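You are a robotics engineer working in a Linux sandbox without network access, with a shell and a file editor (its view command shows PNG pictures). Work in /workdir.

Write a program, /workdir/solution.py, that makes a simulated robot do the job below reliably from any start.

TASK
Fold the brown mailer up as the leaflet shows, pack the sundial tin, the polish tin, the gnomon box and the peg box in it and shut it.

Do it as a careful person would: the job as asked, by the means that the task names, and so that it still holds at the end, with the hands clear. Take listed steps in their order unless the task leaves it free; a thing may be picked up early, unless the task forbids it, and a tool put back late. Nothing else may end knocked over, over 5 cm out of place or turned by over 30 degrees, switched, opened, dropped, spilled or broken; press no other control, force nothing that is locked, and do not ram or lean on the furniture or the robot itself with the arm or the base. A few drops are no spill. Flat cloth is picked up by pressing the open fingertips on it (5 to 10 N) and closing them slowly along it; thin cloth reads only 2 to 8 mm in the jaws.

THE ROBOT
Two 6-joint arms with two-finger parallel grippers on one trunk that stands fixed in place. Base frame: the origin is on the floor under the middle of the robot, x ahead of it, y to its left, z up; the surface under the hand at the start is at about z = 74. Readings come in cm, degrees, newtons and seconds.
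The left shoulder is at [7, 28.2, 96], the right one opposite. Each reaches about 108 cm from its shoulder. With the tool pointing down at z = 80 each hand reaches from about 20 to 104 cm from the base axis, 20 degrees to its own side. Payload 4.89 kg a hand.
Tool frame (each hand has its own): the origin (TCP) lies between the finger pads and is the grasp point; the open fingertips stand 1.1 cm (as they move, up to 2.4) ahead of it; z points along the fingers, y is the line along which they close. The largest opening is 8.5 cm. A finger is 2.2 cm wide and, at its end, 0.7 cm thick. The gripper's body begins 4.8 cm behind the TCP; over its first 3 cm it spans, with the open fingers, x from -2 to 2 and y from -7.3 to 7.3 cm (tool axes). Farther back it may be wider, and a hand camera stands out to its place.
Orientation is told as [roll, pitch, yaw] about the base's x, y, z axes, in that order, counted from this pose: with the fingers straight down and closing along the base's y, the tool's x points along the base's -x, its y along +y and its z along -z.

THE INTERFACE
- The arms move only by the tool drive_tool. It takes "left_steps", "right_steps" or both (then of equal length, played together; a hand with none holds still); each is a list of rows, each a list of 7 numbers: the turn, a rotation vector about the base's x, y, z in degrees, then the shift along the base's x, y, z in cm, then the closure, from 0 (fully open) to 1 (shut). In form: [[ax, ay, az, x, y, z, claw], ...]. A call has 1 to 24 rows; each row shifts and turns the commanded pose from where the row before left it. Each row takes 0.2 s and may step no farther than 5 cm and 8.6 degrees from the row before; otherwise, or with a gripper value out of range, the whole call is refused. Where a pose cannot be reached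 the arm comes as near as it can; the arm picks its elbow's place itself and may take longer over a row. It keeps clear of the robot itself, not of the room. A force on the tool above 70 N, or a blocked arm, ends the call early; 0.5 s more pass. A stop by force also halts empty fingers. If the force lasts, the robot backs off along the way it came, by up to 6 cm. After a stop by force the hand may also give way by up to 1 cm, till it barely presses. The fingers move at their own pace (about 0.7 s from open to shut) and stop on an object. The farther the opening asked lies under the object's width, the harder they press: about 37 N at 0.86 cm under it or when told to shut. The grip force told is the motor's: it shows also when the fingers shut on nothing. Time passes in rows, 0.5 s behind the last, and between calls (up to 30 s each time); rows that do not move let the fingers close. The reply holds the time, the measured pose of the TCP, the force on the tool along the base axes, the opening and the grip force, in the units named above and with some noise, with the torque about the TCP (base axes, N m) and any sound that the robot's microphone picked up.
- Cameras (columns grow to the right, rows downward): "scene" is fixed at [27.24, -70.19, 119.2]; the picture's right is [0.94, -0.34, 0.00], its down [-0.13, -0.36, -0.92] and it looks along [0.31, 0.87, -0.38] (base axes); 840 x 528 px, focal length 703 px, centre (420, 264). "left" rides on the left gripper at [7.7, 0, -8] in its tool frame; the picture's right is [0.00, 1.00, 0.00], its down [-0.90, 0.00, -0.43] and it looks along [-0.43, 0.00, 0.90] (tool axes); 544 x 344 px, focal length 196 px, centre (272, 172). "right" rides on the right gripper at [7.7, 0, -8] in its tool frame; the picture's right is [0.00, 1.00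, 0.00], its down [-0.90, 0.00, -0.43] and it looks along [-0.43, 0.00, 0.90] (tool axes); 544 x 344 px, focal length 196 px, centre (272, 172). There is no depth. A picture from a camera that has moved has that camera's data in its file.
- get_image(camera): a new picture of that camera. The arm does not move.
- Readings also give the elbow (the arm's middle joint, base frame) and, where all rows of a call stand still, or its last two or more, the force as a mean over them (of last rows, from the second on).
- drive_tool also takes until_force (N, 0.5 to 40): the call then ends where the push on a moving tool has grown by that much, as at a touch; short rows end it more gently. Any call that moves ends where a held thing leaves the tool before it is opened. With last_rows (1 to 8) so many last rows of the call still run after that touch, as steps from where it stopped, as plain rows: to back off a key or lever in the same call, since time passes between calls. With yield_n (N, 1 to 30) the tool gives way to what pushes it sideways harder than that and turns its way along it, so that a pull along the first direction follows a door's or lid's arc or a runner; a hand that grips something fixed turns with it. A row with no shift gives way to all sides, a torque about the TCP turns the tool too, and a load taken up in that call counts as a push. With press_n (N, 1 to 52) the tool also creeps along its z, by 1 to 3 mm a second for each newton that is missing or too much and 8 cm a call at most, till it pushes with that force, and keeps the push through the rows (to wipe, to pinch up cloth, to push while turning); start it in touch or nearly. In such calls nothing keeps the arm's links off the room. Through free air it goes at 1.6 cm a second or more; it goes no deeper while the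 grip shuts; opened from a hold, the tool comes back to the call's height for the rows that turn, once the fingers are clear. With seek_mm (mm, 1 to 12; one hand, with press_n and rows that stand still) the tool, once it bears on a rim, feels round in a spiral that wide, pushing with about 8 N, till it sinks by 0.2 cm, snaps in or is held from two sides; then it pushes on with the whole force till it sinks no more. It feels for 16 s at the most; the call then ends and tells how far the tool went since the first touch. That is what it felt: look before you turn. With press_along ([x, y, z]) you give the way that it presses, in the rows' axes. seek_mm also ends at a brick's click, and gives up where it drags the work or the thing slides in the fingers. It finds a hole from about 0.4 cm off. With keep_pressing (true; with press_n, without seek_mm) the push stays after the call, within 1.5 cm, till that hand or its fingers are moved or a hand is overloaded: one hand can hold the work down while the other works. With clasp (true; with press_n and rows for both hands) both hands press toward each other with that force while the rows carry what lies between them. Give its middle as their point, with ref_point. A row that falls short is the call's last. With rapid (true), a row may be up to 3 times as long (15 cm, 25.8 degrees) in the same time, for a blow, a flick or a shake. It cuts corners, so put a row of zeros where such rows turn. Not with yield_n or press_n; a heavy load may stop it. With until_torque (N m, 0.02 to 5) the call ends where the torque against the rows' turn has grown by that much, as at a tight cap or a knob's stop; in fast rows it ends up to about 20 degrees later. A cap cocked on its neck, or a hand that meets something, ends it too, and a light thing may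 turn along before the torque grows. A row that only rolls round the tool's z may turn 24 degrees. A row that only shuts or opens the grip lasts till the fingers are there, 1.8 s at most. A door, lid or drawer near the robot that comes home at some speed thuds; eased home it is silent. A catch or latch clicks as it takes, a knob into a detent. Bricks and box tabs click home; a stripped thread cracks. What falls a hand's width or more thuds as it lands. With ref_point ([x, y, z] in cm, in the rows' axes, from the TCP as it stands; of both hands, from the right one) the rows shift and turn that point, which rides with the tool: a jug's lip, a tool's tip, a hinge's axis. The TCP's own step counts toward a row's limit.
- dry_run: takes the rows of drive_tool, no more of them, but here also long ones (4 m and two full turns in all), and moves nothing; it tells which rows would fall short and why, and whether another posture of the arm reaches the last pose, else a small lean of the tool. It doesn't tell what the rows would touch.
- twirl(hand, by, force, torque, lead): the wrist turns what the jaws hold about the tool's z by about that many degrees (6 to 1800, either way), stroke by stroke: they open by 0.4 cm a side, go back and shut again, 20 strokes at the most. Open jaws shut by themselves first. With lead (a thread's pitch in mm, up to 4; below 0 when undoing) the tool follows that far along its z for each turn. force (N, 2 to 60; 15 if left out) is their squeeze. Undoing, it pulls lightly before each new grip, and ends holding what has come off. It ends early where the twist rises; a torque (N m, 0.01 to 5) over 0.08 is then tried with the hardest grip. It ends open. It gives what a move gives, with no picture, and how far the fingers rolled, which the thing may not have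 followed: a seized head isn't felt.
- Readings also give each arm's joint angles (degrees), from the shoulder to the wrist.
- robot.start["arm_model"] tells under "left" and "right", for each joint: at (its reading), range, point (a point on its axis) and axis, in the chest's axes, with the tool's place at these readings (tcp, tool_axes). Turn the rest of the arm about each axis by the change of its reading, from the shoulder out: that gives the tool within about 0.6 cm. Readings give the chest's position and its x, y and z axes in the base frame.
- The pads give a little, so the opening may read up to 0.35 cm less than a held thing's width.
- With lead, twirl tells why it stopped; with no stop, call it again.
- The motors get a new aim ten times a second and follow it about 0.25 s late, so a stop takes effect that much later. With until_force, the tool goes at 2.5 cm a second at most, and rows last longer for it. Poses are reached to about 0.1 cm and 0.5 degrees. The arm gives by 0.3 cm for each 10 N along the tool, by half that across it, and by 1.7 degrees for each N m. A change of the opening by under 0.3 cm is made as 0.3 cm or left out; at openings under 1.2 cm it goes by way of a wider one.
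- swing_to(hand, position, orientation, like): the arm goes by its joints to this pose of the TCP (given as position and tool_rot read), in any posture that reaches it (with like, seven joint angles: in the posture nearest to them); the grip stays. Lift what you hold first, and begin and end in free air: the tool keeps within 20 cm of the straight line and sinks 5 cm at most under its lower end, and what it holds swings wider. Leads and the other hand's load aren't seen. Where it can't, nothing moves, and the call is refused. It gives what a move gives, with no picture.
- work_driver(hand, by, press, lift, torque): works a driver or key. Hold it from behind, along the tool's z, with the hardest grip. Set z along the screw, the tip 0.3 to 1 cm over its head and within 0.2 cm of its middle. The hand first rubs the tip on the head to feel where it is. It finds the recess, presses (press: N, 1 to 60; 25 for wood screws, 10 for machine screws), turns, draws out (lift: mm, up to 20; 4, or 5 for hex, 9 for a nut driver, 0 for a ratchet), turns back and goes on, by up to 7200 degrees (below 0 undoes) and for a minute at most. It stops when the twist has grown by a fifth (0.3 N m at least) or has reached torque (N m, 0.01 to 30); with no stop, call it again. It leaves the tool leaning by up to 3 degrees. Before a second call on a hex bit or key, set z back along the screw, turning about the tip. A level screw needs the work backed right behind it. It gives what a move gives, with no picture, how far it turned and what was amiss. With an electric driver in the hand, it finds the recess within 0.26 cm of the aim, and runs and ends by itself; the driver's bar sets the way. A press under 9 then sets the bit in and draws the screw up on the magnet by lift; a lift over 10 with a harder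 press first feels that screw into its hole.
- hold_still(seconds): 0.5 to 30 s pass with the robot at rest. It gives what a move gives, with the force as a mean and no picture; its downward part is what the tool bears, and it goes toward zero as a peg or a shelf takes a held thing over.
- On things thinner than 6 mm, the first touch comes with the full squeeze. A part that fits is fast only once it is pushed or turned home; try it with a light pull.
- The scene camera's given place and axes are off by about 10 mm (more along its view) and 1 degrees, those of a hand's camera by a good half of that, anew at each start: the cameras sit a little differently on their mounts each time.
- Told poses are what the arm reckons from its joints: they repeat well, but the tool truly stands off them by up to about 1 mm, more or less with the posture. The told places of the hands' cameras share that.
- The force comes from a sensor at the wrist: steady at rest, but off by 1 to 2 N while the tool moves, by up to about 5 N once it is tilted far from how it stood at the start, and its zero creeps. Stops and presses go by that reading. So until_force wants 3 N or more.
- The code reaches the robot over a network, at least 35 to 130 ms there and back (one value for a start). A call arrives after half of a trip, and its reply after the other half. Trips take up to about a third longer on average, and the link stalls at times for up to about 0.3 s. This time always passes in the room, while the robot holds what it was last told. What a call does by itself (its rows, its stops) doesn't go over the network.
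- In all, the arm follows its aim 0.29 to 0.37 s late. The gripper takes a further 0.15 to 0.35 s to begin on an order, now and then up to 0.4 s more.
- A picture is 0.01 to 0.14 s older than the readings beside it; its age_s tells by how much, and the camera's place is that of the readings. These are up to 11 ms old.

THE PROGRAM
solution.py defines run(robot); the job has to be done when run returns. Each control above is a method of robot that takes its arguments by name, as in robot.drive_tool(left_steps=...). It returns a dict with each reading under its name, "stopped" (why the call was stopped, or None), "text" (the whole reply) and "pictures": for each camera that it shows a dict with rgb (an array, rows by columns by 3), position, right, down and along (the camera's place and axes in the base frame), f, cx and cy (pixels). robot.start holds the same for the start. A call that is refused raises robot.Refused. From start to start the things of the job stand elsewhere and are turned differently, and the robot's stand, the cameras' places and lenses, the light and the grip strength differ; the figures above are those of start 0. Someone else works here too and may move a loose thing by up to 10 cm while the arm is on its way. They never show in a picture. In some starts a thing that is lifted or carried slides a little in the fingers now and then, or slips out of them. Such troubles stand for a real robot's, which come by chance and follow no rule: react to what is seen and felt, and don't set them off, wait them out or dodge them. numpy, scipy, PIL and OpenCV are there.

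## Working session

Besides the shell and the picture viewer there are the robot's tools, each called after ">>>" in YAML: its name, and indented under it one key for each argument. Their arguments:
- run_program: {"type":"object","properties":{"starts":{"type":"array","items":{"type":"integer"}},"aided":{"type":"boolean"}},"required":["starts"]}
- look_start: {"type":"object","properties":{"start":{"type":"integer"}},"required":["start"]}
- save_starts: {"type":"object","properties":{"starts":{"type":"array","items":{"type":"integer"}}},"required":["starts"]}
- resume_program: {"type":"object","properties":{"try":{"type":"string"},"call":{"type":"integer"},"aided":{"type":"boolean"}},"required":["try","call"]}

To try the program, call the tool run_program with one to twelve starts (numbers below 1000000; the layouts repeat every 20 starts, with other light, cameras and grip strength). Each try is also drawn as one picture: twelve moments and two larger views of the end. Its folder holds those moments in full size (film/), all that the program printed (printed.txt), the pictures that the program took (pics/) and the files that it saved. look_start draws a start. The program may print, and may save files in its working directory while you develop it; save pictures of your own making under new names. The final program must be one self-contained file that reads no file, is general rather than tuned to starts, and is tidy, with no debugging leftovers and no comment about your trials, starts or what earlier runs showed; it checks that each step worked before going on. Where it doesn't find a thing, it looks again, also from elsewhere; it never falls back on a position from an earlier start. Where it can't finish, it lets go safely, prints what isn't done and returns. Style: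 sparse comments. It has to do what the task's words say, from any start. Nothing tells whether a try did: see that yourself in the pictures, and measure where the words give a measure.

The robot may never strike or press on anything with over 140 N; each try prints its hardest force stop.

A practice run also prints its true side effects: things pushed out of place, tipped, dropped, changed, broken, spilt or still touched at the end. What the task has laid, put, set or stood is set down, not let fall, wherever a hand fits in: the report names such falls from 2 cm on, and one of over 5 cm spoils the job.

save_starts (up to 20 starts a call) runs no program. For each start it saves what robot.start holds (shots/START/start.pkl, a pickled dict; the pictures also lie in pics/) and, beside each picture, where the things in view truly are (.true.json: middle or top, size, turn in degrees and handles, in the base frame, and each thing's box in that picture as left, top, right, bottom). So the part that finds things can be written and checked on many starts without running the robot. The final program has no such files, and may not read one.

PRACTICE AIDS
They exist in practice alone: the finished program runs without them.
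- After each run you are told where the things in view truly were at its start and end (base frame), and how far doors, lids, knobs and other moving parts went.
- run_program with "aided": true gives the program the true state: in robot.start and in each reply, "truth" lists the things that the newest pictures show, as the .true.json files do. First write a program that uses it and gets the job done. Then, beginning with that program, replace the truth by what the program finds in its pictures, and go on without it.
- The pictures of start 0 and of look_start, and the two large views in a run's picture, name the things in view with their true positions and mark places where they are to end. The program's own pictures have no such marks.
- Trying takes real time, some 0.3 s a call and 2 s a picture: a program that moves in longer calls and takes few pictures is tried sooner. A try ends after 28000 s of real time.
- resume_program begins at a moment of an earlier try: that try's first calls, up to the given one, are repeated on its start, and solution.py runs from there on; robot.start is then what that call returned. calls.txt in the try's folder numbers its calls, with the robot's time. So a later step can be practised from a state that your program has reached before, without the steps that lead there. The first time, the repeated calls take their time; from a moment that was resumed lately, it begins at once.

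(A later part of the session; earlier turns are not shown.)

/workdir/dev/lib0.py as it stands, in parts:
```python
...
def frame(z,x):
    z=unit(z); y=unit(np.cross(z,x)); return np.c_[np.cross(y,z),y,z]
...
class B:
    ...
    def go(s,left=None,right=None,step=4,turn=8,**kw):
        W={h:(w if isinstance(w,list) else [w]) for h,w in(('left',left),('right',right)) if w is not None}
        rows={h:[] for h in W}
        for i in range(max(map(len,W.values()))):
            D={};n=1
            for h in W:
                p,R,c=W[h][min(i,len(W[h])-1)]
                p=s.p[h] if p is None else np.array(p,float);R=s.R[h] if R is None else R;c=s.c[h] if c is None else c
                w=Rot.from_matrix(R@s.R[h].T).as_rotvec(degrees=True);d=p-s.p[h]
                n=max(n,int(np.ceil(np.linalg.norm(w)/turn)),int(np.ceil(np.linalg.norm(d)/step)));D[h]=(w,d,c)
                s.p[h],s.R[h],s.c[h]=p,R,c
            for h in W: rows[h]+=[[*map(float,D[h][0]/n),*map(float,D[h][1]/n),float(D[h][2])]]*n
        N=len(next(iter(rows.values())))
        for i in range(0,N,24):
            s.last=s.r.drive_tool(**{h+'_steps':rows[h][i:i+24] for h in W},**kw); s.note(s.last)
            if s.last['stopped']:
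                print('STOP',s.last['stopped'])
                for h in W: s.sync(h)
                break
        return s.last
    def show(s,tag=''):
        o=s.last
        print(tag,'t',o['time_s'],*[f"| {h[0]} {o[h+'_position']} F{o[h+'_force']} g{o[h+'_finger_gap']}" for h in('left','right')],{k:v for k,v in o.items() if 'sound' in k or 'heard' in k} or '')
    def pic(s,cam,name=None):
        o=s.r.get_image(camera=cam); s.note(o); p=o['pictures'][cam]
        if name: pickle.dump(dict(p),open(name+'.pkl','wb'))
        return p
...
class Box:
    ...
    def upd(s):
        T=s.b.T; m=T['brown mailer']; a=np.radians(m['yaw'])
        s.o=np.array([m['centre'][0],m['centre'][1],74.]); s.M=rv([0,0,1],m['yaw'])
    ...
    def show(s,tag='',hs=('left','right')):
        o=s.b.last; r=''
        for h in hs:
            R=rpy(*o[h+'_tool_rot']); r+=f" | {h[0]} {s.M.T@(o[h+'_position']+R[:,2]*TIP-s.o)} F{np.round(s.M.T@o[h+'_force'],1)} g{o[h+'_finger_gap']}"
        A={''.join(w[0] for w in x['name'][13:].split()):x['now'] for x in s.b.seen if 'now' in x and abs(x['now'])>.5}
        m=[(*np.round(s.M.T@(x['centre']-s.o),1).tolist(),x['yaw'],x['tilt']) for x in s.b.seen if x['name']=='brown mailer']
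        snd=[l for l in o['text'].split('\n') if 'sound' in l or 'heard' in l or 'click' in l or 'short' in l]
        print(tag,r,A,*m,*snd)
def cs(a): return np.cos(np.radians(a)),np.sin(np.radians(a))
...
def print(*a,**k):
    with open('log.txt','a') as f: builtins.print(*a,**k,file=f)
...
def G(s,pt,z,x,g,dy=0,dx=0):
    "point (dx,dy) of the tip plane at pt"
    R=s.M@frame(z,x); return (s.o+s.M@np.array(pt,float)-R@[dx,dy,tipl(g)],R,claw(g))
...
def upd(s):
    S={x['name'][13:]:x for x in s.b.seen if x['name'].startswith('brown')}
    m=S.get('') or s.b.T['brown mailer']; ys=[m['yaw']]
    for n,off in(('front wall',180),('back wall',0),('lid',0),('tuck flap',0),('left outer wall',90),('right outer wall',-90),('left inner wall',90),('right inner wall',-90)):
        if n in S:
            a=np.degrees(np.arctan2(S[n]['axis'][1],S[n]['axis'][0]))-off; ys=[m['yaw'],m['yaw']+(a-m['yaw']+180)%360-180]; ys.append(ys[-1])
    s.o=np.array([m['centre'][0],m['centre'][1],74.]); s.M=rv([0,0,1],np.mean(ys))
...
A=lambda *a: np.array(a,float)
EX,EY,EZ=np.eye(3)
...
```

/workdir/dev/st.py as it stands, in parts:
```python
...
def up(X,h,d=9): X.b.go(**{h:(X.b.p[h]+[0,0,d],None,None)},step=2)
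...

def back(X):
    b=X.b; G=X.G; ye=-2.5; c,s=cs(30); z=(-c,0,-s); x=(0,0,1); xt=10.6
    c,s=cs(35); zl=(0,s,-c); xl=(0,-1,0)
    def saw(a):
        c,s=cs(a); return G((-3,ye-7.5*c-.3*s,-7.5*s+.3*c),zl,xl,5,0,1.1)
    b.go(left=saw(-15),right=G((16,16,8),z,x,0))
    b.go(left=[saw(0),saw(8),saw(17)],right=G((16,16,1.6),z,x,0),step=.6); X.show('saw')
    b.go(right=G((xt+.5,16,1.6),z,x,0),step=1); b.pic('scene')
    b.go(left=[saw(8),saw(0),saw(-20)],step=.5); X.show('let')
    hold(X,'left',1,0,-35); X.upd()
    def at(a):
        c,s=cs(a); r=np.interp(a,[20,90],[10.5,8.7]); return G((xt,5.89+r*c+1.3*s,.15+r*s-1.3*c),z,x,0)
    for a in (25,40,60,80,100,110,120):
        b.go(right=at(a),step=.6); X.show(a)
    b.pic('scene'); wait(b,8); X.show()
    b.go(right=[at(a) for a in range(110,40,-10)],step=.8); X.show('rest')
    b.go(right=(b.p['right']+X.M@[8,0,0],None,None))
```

```bash
cd /workdir/dev
python3 - <<'E'
s=open('lib0.py').read()
s=s.replace("""            if s.last['stopped']:
                print('STOP',s.last['stopped'])""","""            if s.last['stopped'] or 'short by' in s.last['text']:
                print('STOP',s.last['stopped'],[l for l in s.last['text'].split('\\n') if 'short by' in l])""")
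open('lib0.py','w').write(s)
s=open('st.py').read()
s=s[:s.index('def back')]
s+='''
SG={'left':-1,'right':1}
def holds(X,h,x,y,lean=30,press=1.1,g=5):
    c,s=cs(lean); k=SG[h]; z=(-k*s,0,-c); xx=(k,0,0)
    X.b.go(**{h:[X.G((x,y,10),z,xx,g,0,1.1),X.G((x,y,.9),z,xx,g,0,1.1)]},step=3)
    X.b.go(**{h:X.G((x,y,.3-press),z,xx,g,0,1.1)},step=.25); X.show('holds')
def flip(X,h,H,u,r,xx,push,top,rest):
    b=X.b; g=4; c,s=cs(6); z=-s*u-c*EZ; sg=np.sign(frame(z,xx)[:,1]@u)
    def T(r,a,dz=0):
        c,s=cs(a); return {h:X.G(H+r*(c*u+s*EZ)+dz*(c*EZ-s*u),z,xx,g,sg*g/2)}
    b.go(**T(r+.6,0,10)); b.go(**T(r+.6,0,.5)); b.go(**T(r+.6,0,-.22),step=.12); X.show('down')
    F=lambda: (X.M.T@b.last[h+'_force'])@u
    f0=F(); r-=.2
    for i in range(5):
        b.go(**T(r,0,-.22),step=.15); X.show(f'{r:.2f}')
        if F()-f0>push-1: break
        r-=min(.3,(push-F()+f0)/25)
    for a0 in range(0,top,20):
        b.go(**{h:[T(r,a,-.15)[h] for a in range(a0+4,a0+21,4)]}); X.show(a0+20)
    b.go(**{h:[T(r,a,-.15)[h] for a in range(top,rest,-4)]}); X.show(rest)
    b.go(**T(r+1.5,rest,-.15),step=.3); X.show('off')
'''
open('st.py','w').write(s)
E
cat > t2.py <<'E'
def run(robot):
    b=B(robot); X=Box(b)
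    b.go(right=X.G((16,-12,14),(0,0,-1),(1,0,0),4))
    holds(X,'left',0,3.5); X.upd()
    flip(X,'right',A(2.4,-5.89,.15),-EY,5.8,(1,0,0),12,80,42); b.pic('scene')
    up(X,'right'); X.upd()
    flip(X,'right',A(15.5,0,.15),EX,6.0,(0,-1,0),8,80,36); b.pic('scene')
E
cat lib0.py st.py t2.py > ../solution.py
```

```text
(no output)
```

>>> run_program:
  starts: [18]
  aided: true

```text
start 18: the program ran to its end; ended at 54 s after 30 calls; force stops 0; side effects: order box is still touched; order box back is still touched; picture: runs/014_start18/film.png
truly, at the start (base frame, cm): brown mailer middle [55.9, -6.7, 74.1], turned -89.0 degrees; sundial tin middle [54.3, -35.0, 74.9], turned -158.0 degrees; brown mailer inside top [56.3, -6.7, 74.3], turned -89.0 degrees; polish tin middle [67.1, -25.7, 74.9], turned 157.0 degrees; gnomon box middle [55.2, 33.8, 74.8], turned 89.0 degrees; peg box middle [59.8, 22.7, 74.8], turned -44.0 degrees; brown mailer right wall top middle [56.1, -22.2, 74.1], turned to 0.0 degrees (shut 90.0, open 0.0); brown mailer right outer wall middle [56.1, -19.0, 74.1], turned to -0.0 degrees (shut 90.0, open 0.0); brown mailer right front ear middle [47.4, -18.4, 74.1], turned to -0.0 degrees (shut 90.0, open 0.0); brown mailer right inner wall middle [56.1, -25.4, 74.1], turned to 0.0 degrees (shut 90.0, open 0.0); brown mailer right back ear middle [64.7, -18.2, 74.1], turned to 0.0 degrees (shut 90.0, open 0.0); brown mailer front wall middle [47.1, -6.8, 74.1], turned to 0.0 degrees (shut 90.0, open 0.0); brown mailer left inner wall middle [55.7, 11.9, 74.1], turned to 0.0 degrees (shut 90.0, open 0.0); brown mailer back wall middle [64.7, -6.6, 74.1], turned to -0.0 degrees (shut 90.0, open 0.0); brown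 mailer left wall top middle [55.7, 8.8, 74.1], turned to 0.0 degrees (shut 90.0, open 0.0); brown mailer left back ear middle [64.4, 5.0, 74.1], turned to 0.0 degrees (shut 90.0, open 0.0)
truly, at the end (base frame, cm): brown mailer middle [56.1, -6.7, 74.1], turned -89.0 degrees; sundial tin middle [54.3, -35.0, 74.9], turned -158.0 degrees; brown mailer inside top [56.5, -6.7, 74.3], turned -89.0 degrees; polish tin middle [67.1, -25.7, 74.9], turned 157.0 degrees; gnomon box middle [55.2, 33.8, 74.8], turned 89.0 degrees; peg box middle [59.8, 22.7, 74.8], turned -44.0 degrees; brown mailer right inner wall middle [56.5, -24.8, 76.0], turned to 28.6 degrees (shut 90.0, open 0.0); brown mailer back wall middle [65.0, -6.6, 74.1], turned to -0.0 degrees (shut 90.0, open 0.0); brown mailer right wall top middle [56.4, -22.2, 74.2], turned to 8.3 degrees (shut 90.0, open 0.0); brown mailer right outer wall middle [56.4, -19.0, 74.2], turned to 0.4 degrees (shut 90.0, open 0.0); brown mailer front wall middle [47.4, -6.9, 74.3], turned to 3.0 degrees (shut 90.0, open 0.0); brown mailer left back ear middle [64.6, 5.0, 74.2], turned to 0.0 degrees (shut 90.0, open 0.0); brown mailer right back ear middle [65.0, -18.2, 74.2], turned to 0.0 degrees (shut 90.0, open 0.0); brown mailer left outer wall middle [55.9, 5.5, 74.2], turned to 0.0 degrees (shut 90.0, open 0.0); brown mailer right front ear middle [47.7, -18.5, 74.3], turned to 0.0 degrees (shut 90.0, open 0.0); brown mailer lid middle [73.6, -6.4, 74.2], turned to 0.0 degrees (shut 90.0, open 0.0)
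truly, parts that move: brown mailer right wall top turns from 90 (shut) to 0 (open) degrees: 0 at the start, 0 to 22.2 on the way, 8.3 at the end; brown mailer right outer wall turns from 90 (shut) to 0 (open) degrees: -0 at the start, -0 to 1.5 on the way, 0.4 at the end; brown mailer right front ear turns from 90 (shut) to 0 (open) degrees: -0 at the start, -0 to -0 on the way, 0 at the end; brown mailer right inner wall turns from 90 (shut) to 0 (open) degrees: 0 at the start, 0 to 60.7 on the way, 28.6 at the end; brown mailer right back ear turns from 90 (shut) to 0 (open) degrees: 0 at the start, 0 to 0 on the way, 0 at the end; brown mailer front wall turns from 90 (shut) to 0 (open) degrees: 0 at the start, 0 to 15.7 on the way, 3 at the end; brown mailer left inner wall turns from 90 (shut) to 0 (open) degrees: 0 at the start, 0 to 0 on the way, 0 at the end; brown mailer back wall turns from 90 (shut) to 0 (open) degrees: -0 at the start, -0 to -0 on the way, -0 at the end
```

```bash
cd /workdir; ./G
```

```text
holds | l [1.18 3.63 0.5 ] F[-2. -2.4 20.9] g5.27 | r [15.95 -12.03 13.89] F[-0.2 -0.5 0.1] g4.03 {} (0.0, 0.0, 0.1, -89.0, 0)
down | l [1.18 3.64 0.51] F[-2. -3.9 21.4] g5.15 | r [2.44 -10.24 0.09] F[0.5 1.5 0.9] g4.03 {} (0.0, 0.0, 0.1, -89.0, 0)
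5.60 | l [1.18 3.65 0.51] F[-2.1 -3.7 21.2] g5.15 | r [2.39 -9.66 0.05] F[-0.3 -5.6 2.9] g4.12 {} (0.0, 0.0, 0.1, -89.0, 0)
5.40 | l [1.17 3.68 0.52] F[-2. -2.3 20.7] g5.12 | r [2.41 -9.6 0.05] F[0.2 -7.8 3.7] g4.12 {} (0.0, 0.0, 0.1, -89.0, 0)
5.30 | l [1.16 3.72 0.52] F[-0.8 0.7 20.1] g5.08 | r [2.43 -9.52 0.03] F[1.1 -9.4 4.6] g4.15 {} (0.0, 0.1, 0.1, -89.0, 0)
5.25 | l [1.16 3.72 0.52] F[-0.4 0.8 19.8] g5.08 | r [2.43 -9.5 0.02] F[1.3 -10.8 5.2] g4.15 {} (0.0, 0.1, 0.1, -89.0, 0)
20 | l [1.15 3.77 0.53] F[-0.9 0.9 20.5] g5.08 | r [2.41 -9.2 1.66] F[0.5 -6.9 -3.1] g4.12 {fw: 15.7} (0.0, 0.2, 0.1, -89.0, 0)
40 | l [1.16 3.79 0.52] F[-0.7 1.3 20.1] g5.08 | r [2.39 -7.96 3.49] F[0.3 0.5 -0.5] g4.03 {fw: 3.0} (0.0, 0.3, 0.1, -89.0, 0)
60 | l [1.16 3.79 0.52] F[-0.5 1. 20. ] g5.12 | r [2.45 -6.58 4.64] F[-0.5 -0.3 0.1] g4.03 {fw: 3.0} (0.0, 0.3, 0.1, -89.0, 0)
80 | l [1.16 3.79 0.52] F[-0.6 1. 20.4] g5.12 | r [2.51 -4.91 5.36] F[-0.2 -0.6 0.3] g4.03 {fw: 3.0} (0.0, 0.3, 0.1, -89.0, 0)
42 | l [1.16 3.78 0.52] F[-0.6 1.1 20.1] g5.12 | r [2.46 -7.72 3.76] F[0.6 1.1 -1.1] g4.03 {fw: 3.0} (0.0, 0.3, 0.1, -89.0, 0)
off | l [1.16 3.78 0.52] F[-0.6 1.1 19.8] g5.12 | r [2.42 -8.97 4.59] F[-0.1 0.6 -0.4] g4.03 {fw: 3.0} (0.0, 0.3, 0.1, -89.0, 0)
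down | l [1.18 3.47 0.52] F[-0.3 0.5 20. ] g5.12 | r [20.09 0.03 0.09] F[-0.7 -1. 1.9] g4.03 {fw: 3.0} (0.0, 0.0, 0.1, -89.0, 0)
5.80 | l [1.18 3.47 0.52] F[-0.6 0.7 20.1] g5.12 | r [19.36 0.01 0.09] F[1.2 -0.6 2.3] g4.03 {fw: 3.0} (0.0, 0.0, 0.1, -89.0, 0)
5.56 | l [1.18 3.47 0.52] F[-1. 0.6 20.1] g5.12 | r [19.3 0.01 0.07] F[7.1 -1.7 2.1] g4.12 {fw: 3.0} (0.0, 0.0, 0.1, -89.0, 0)
20 | l [1.18 3.46 0.52] F[-1.1 0.4 20. ] g5.12 | r [19.02 0.01 1.96] F[6.4 -1.9 0.5] g4.12 {riw: 7.7, rwt: 7.8, row: 1.5, fw: 3.0} (-0.0, -0.1, 0.1, -89.0, 0)
40 | l [1.18 3.46 0.52] F[-1. 0.9 20.2] g5.12 | r [18.08 0.02 3.67] F[5.2 -3. 1.7] g4.12 {riw: 17.4, rwt: 20.0, fw: 3.0} (-0.0, -0.1, 0.1, -89.0, 0)
60 | l [1.18 3.46 0.52] F[-0.7 0.9 19.6] g5.12 | r [16.64 0.01 5.06] F[5.1 -1.9 3.7] g4.09 {riw: 35.6, rwt: 22.2, fw: 3.0} (-0.0, -0.1, 0.1, -89.0, 0)
80 | l [1.18 3.46 0.52] F[-0.4 0.7 19.6] g5.12 | r [14.66 0.03 5.72] F[1.8 -0.7 2.7] g4.09 {riw: 60.7, rwt: 20.7, fw: 3.0} (-0.0, -0.1, 0.1, -89.0, 0)
36 | l [1.18 3.46 0.52] F[-1. 0.3 20.4] g5.12 | r [17.89 0.11 3.69] F[-0.7 0.1 0.2] g4.03 {riw: 33.4, rwt: 10.3, fw: 3.0} (-0.0, -0.1, 0.1, -89.0, 0)
off | l [1.18 3.46 0.52] F[-1. 0.3 20.2] g5.12 | r [19.29 0.08 4.22] F[-0.6 0.4 -0.3] g4.03 {riw: 28.6, rwt: 8.3, fw: 3.0} (-0.0, -0.1, 0.1, -89.0, 0)
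```

```bash
cd /workdir && ls && cat dev/lib0.py && cat dev/st.py && cat dev/t2.py && cat G L mont.py rect.py
```

```text
G
L
dev
leaf.png
m.png
mont.py
pics
rect.py
runs
shots
solution.py
start0
import numpy as np, cv2, pickle, time
from scipy.spatial.transform import Rotation as Rot
np.set_printoptions(precision=2,suppress=True,linewidth=200)
R0=np.diag([-1.,1,-1])
def rpy(r,p,y): return Rot.from_euler('xyz',[r,p,y],degrees=True).as_matrix()@R0
def unit(v): v=np.array(v,float); return v/np.linalg.norm(v)
def frame(z,x):
    z=unit(z); y=unit(np.cross(z,x)); return np.c_[np.cross(y,z),y,z]
def rv(axis,deg): return Rot.from_rotvec(unit(axis)*np.radians(deg)).as_matrix()
class B:
    def __init__(s,robot):
        s.r=robot; s.last=robot.start; s.p={};s.R={};s.c={}; s.T={}
        for h in('left','right'):
            s.sync(h); s.c[h]=float(np.clip(1-s.last[h+'_finger_gap']/8.5,0,1))
            if s.c[h]>.93: s.c[h]=1.
        s.note(s.last)
    def note(s,o):
        t=o.get('truth')
        if t:
            if isinstance(t,dict): t=t['things']
            for x in t: s.T[x['name']]=x
            s.seen=t
    def sync(s,h):
        s.p[h]=np.array(s.last[h+'_position']); s.R[h]=rpy(*s.last[h+'_tool_rot'])
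    def go(s,left=None,right=None,step=4,turn=8,**kw):
        W={h:(w if isinstance(w,list) else [w]) for h,w in(('left',left),('right',right)) if w is not None}
        rows={h:[] for h in W}
        for i in range(max(map(len,W.values()))):
            D={};n=1
            for h in W:
                p,R,c=W[h][min(i,len(W[h])-1)]
                p=s.p[h] if p is None else np.array(p,float);R=s.R[h] if R is None else R;c=s.c[h] if c is None else c
                w=Rot.from_matrix(R@s.R[h].T).as_rotvec(degrees=True);d=p-s.p[h]
                n=max(n,int(np.ceil(np.linalg.norm(w)/turn)),int(np.ceil(np.linalg.norm(d)/step)));D[h]=(w,d,c)
                s.p[h],s.R[h],s.c[h]=p,R,c
            for h in W: rows[h]+=[[*map(float,D[h][0]/n),*map(float,D[h][1]/n),float(D[h][2])]]*n
        N=len(next(iter(rows.values())))
        for i in range(0,N,24):
            s.last=s.r.drive_tool(**{h+'_steps':rows[h][i:i+24] for h in W},**kw); s.note(s.last)
            if s.last['stopped'] or 'short by' in s.last['text']:
                print('STOP',s.last['stopped'],[l for l in s.last['text'].split('\n') if 'short by' in l])
                for h in W: s.sync(h)
                break
        return s.last
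    def show(s,tag=''):
        o=s.last
        print(tag,'t',o['time_s'],*[f"| {h[0]} {o[h+'_position']} F{o[h+'_force']} g{o[h+'_finger_gap']}" for h in('left','right')],{k:v for k,v in o.items() if 'sound' in k or 'heard' in k} or '')
    def pic(s,cam,name=None):
        o=s.r.get_image(camera=cam); s.note(o); p=o['pictures'][cam]
        if name: pickle.dump(dict(p),open(name+'.pkl','wb'))
        return p
    def ang(s):
        print('   ',{x['name'][13:]:x['now'] for x in s.seen if 'now' in x}, [(x['centre'],x['yaw'],x['tilt']) for x in s.seen if x['name']=='brown mailer'])
TIP=2.36
class Box:
    def __init__(s,b): s.b=b; s.upd()
    def upd(s):
        T=s.b.T; m=T['brown mailer']; a=np.radians(m['yaw'])
        s.o=np.array([m['centre'][0],m['centre'][1],74.]); s.M=rv([0,0,1],m['yaw'])
    def P(s,tip,z=(0,0,-1),x=(0,-1,0),c=1):
        R=s.M@frame(z,x); return (s.o+s.M@np.array(tip,float)-R[:,2]*TIP,R,c)
    def show(s,tag='',hs=('left','right')):
        o=s.b.last; r=''
        for h in hs:
            R=rpy(*o[h+'_tool_rot']); r+=f" | {h[0]} {s.M.T@(o[h+'_position']+R[:,2]*TIP-s.o)} F{np.round(s.M.T@o[h+'_force'],1)} g{o[h+'_finger_gap']}"
        A={''.join(w[0] for w in x['name'][13:].split()):x['now'] for x in s.b.seen if 'now' in x and abs(x['now'])>.5}
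        m=[(*np.round(s.M.T@(x['centre']-s.o),1).tolist(),x['yaw'],x['tilt']) for x in s.b.seen if x['name']=='brown mailer']
        snd=[l for l in o['text'].split('\n') if 'sound' in l or 'heard' in l or 'click' in l or 'short' in l]
        print(tag,r,A,*m,*snd)
def cs(a): return np.cos(np.radians(a)),np.sin(np.radians(a))
import builtins
def print(*a,**k):
    with open('log.txt','a') as f: builtins.print(*a,**k,file=f)
def tipl(g):
    return TIP-5.715*(np.cos(np.arcsin(.04))-np.cos(np.arcsin((g/2-.6)/5.715)))
def claw(g): return 1-g/8.53
def G(s,pt,z,x,g,dy=0,dx=0):
    "point (dx,dy) of the tip plane at pt"
    R=s.M@frame(z,x); return (s.o+s.M@np.array(pt,float)-R@[dx,dy,tipl(g)],R,claw(g))
Box.G=G
def upd(s):
    S={x['name'][13:]:x for x in s.b.seen if x['name'].startswith('brown')}
    m=S.get('') or s.b.T['brown mailer']; ys=[m['yaw']]
    for n,off in(('front wall',180),('back wall',0),('lid',0),('tuck flap',0),('left outer wall',90),('right outer wall',-90),('left inner wall',90),('right inner wall',-90)):
        if n in S:
            a=np.degrees(np.arctan2(S[n]['axis'][1],S[n]['axis'][0]))-off; ys=[m['yaw'],m['yaw']+(a-m['yaw']+180)%360-180]; ys.append(ys[-1])
    s.o=np.array([m['centre'][0],m['centre'][1],74.]); s.M=rv([0,0,1],np.mean(ys))
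Box.upd=upd
A=lambda *a: np.array(a,float)
EX,EY,EZ=np.eye(3)
def wait(b,t): b.last=b.r.hold_still(seconds=t); b.note(b.last)
def hold(X,h,x,y,lean,press=.8,g=5):
    c,s=cs(lean); z=(0,-s,-c); xx=(0,-1,0); dx=-1.1*np.sign(lean)
    X.b.go(**{h:[X.G((x,y,9),z,xx,g,0,dx),X.G((x,y,.9),z,xx,g,0,dx)]},step=3)
    X.b.go(**{h:X.G((x,y,.3-press),z,xx,g,0,dx)},step=.2); X.show('hold')
def up(X,h,d=9): X.b.go(**{h:(X.b.p[h]+[0,0,d],None,None)},step=2)
def drag(X,h,d): X.b.go(**{h:(X.b.p[h]+X.M@np.array(d),None,None)},step=.8); X.show('drag'); X.upd()
def front(X):
    b=X.b; z=(0,.5,-.866); x=(0,-1,0); x0=2.6
    def at(a):
        c,s=cs(a); H=A(x0,-5.89,.15); u=A(0,-c,s); w=A(0,-s,-c)
        return X.G(H+5.8*u+.15*w+1.5*np.array(z) if a<60 else H+4.3*u+.15*w,z,x,0,0,-1.1)
    p,R,c=at(0); o=-2*X.M[:,1]
    b.go(right=[(p+o+[0,0,12],R,1),(p+o,R,1)])
    b.go(right=[at(a) for a in range(0,121,10)],step=.4); X.show('front')
    wait(b,8); X.show()
    b.go(right=[at(a) for a in range(110,40,-10)],step=.4); X.show('rest')
    b.go(right=(b.p['right']+o+[0,0,10],None,None))


SG={'left':-1,'right':1}
def holds(X,h,x,y,lean=30,press=1.1,g=5):
    c,s=cs(lean); k=SG[h]; z=(-k*s,0,-c); xx=(k,0,0)
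    X.b.go(**{h:[X.G((x,y,10),z,xx,g,0,1.1),X.G((x,y,.9),z,xx,g,0,1.1)]},step=3)
    X.b.go(**{h:X.G((x,y,.3-press),z,xx,g,0,1.1)},step=.25); X.show('holds')
def flip(X,h,H,u,r,xx,push,top,rest):
    b=X.b; g=4; c,s=cs(6); z=-s*u-c*EZ; sg=np.sign(frame(z,xx)[:,1]@u)
    def T(r,a,dz=0):
        c,s=cs(a); return {h:X.G(H+r*(c*u+s*EZ)+dz*(c*EZ-s*u),z,xx,g,sg*g/2)}
    b.go(**T(r+.6,0,10)); b.go(**T(r+.6,0,.5)); b.go(**T(r+.6,0,-.22),step=.12); X.show('down')
    F=lambda: (X.M.T@b.last[h+'_force'])@u
    f0=F(); r-=.2
    for i in range(5):
        b.go(**T(r,0,-.22),step=.15); X.show(f'{r:.2f}')
        if F()-f0>push-1: break
        r-=min(.3,(push-F()+f0)/25)
    for a0 in range(0,top,20):
        b.go(**{h:[T(r,a,-.15)[h] for a in range(a0+4,a0+21,4)]}); X.show(a0+20)
    b.go(**{h:[T(r,a,-.15)[h] for a in range(top,rest,-4)]}); X.show(rest)
    b.go(**T(r+1.5,rest,-.15),step=.3); X.show('off')
def run(robot):
    b=B(robot); X=Box(b)
    b.go(right=X.G((16,-12,14),(0,0,-1),(1,0,0),4))
    holds(X,'left',0,3.5); X.upd()
    flip(X,'right',A(2.4,-5.89,.15),-EY,5.8,(1,0,0),12,80,42); b.pic('scene')
    up(X,'right'); X.upd()
    flip(X,'right',A(15.5,0,.15),EX,6.0,(0,-1,0),8,80,36); b.pic('scene')
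#!/bin/bash
cat $(/workdir/L)/log.txt | sed 's/ g0.0//g; s/  */ /g; s/\[ /[/g' | tr -d "'"
#!/bin/bash
ls -d /workdir/runs/* | tail -1
import sys,cv2,numpy as np,glob
# usage: mont.py cols width files...
def mont(files,cols,w,crop=None,out='/workdir/m.png'):
    ims=[]
    for f in files:
        im=cv2.imread(f)
        if crop and im.shape[1]>600: im=im[crop[1]:crop[3],crop[0]:crop[2]]
        h=int(im.shape[0]*w/im.shape[1]) if not ims else ims[0].shape[0]
        im=cv2.resize(im,(w,h),interpolation=cv2.INTER_CUBIC if w>im.shape[1] else cv2.INTER_AREA)
        im=(255*(im/255.)**.7).astype('uint8')
        cv2.putText(im,f.split('/')[-1][:-4],(4,14),0,.45,(0,255,255),1); ims.append(im)
    while len(ims)%cols: ims.append(ims[0]*0)
    cv2.imwrite(out,np.vstack([np.hstack(ims[i:i+cols]) for i in range(0,len(ims),cols)]))
if __name__=='__main__':
    a=sys.argv[1:];crop=None
    if ',' in a[0]: crop=list(map(int,a.pop(0).split(',')))
    mont(a[2:],int(a[0]),int(a[1]),crop)
import json,pickle,numpy as np,cv2,sys
def rect(p,c,yaw,z,xr,yr,res):
    a=np.radians(yaw);X,Y=np.meshgrid(np.arange(xr[0],xr[1],1/res),np.arange(yr[1],yr[0],-1/res))
    P=np.stack([c[0]+X*np.cos(a)-Y*np.sin(a),c[1]+X*np.sin(a)+Y*np.cos(a),X*0+z],-1)-p['position']
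    d=P@p['along'];u=p['cx']+p['f']*(P@p['right'])/d;v=p['cy']+p['f']*(P@p['down'])/d
    return cv2.remap(p['rgb'],(u-.5).astype('f'),(v-.5).astype('f'),cv2.INTER_CUBIC)
if __name__=='__main__':
    o=[]
    for s in (5,12):
        d=pickle.load(open(f'shots/{s}/start.pkl','rb'));m=json.load(open(f'shots/{s}/pics/000_scene.true.json'))['things'][0]
        o.append(rect(d['pictures']['scene'],m['centre'],m['yaw'],74.3,(-26,26),(-16,34),16))
    cv2.imwrite('m.png',np.hstack(o)[...,::-1])
```

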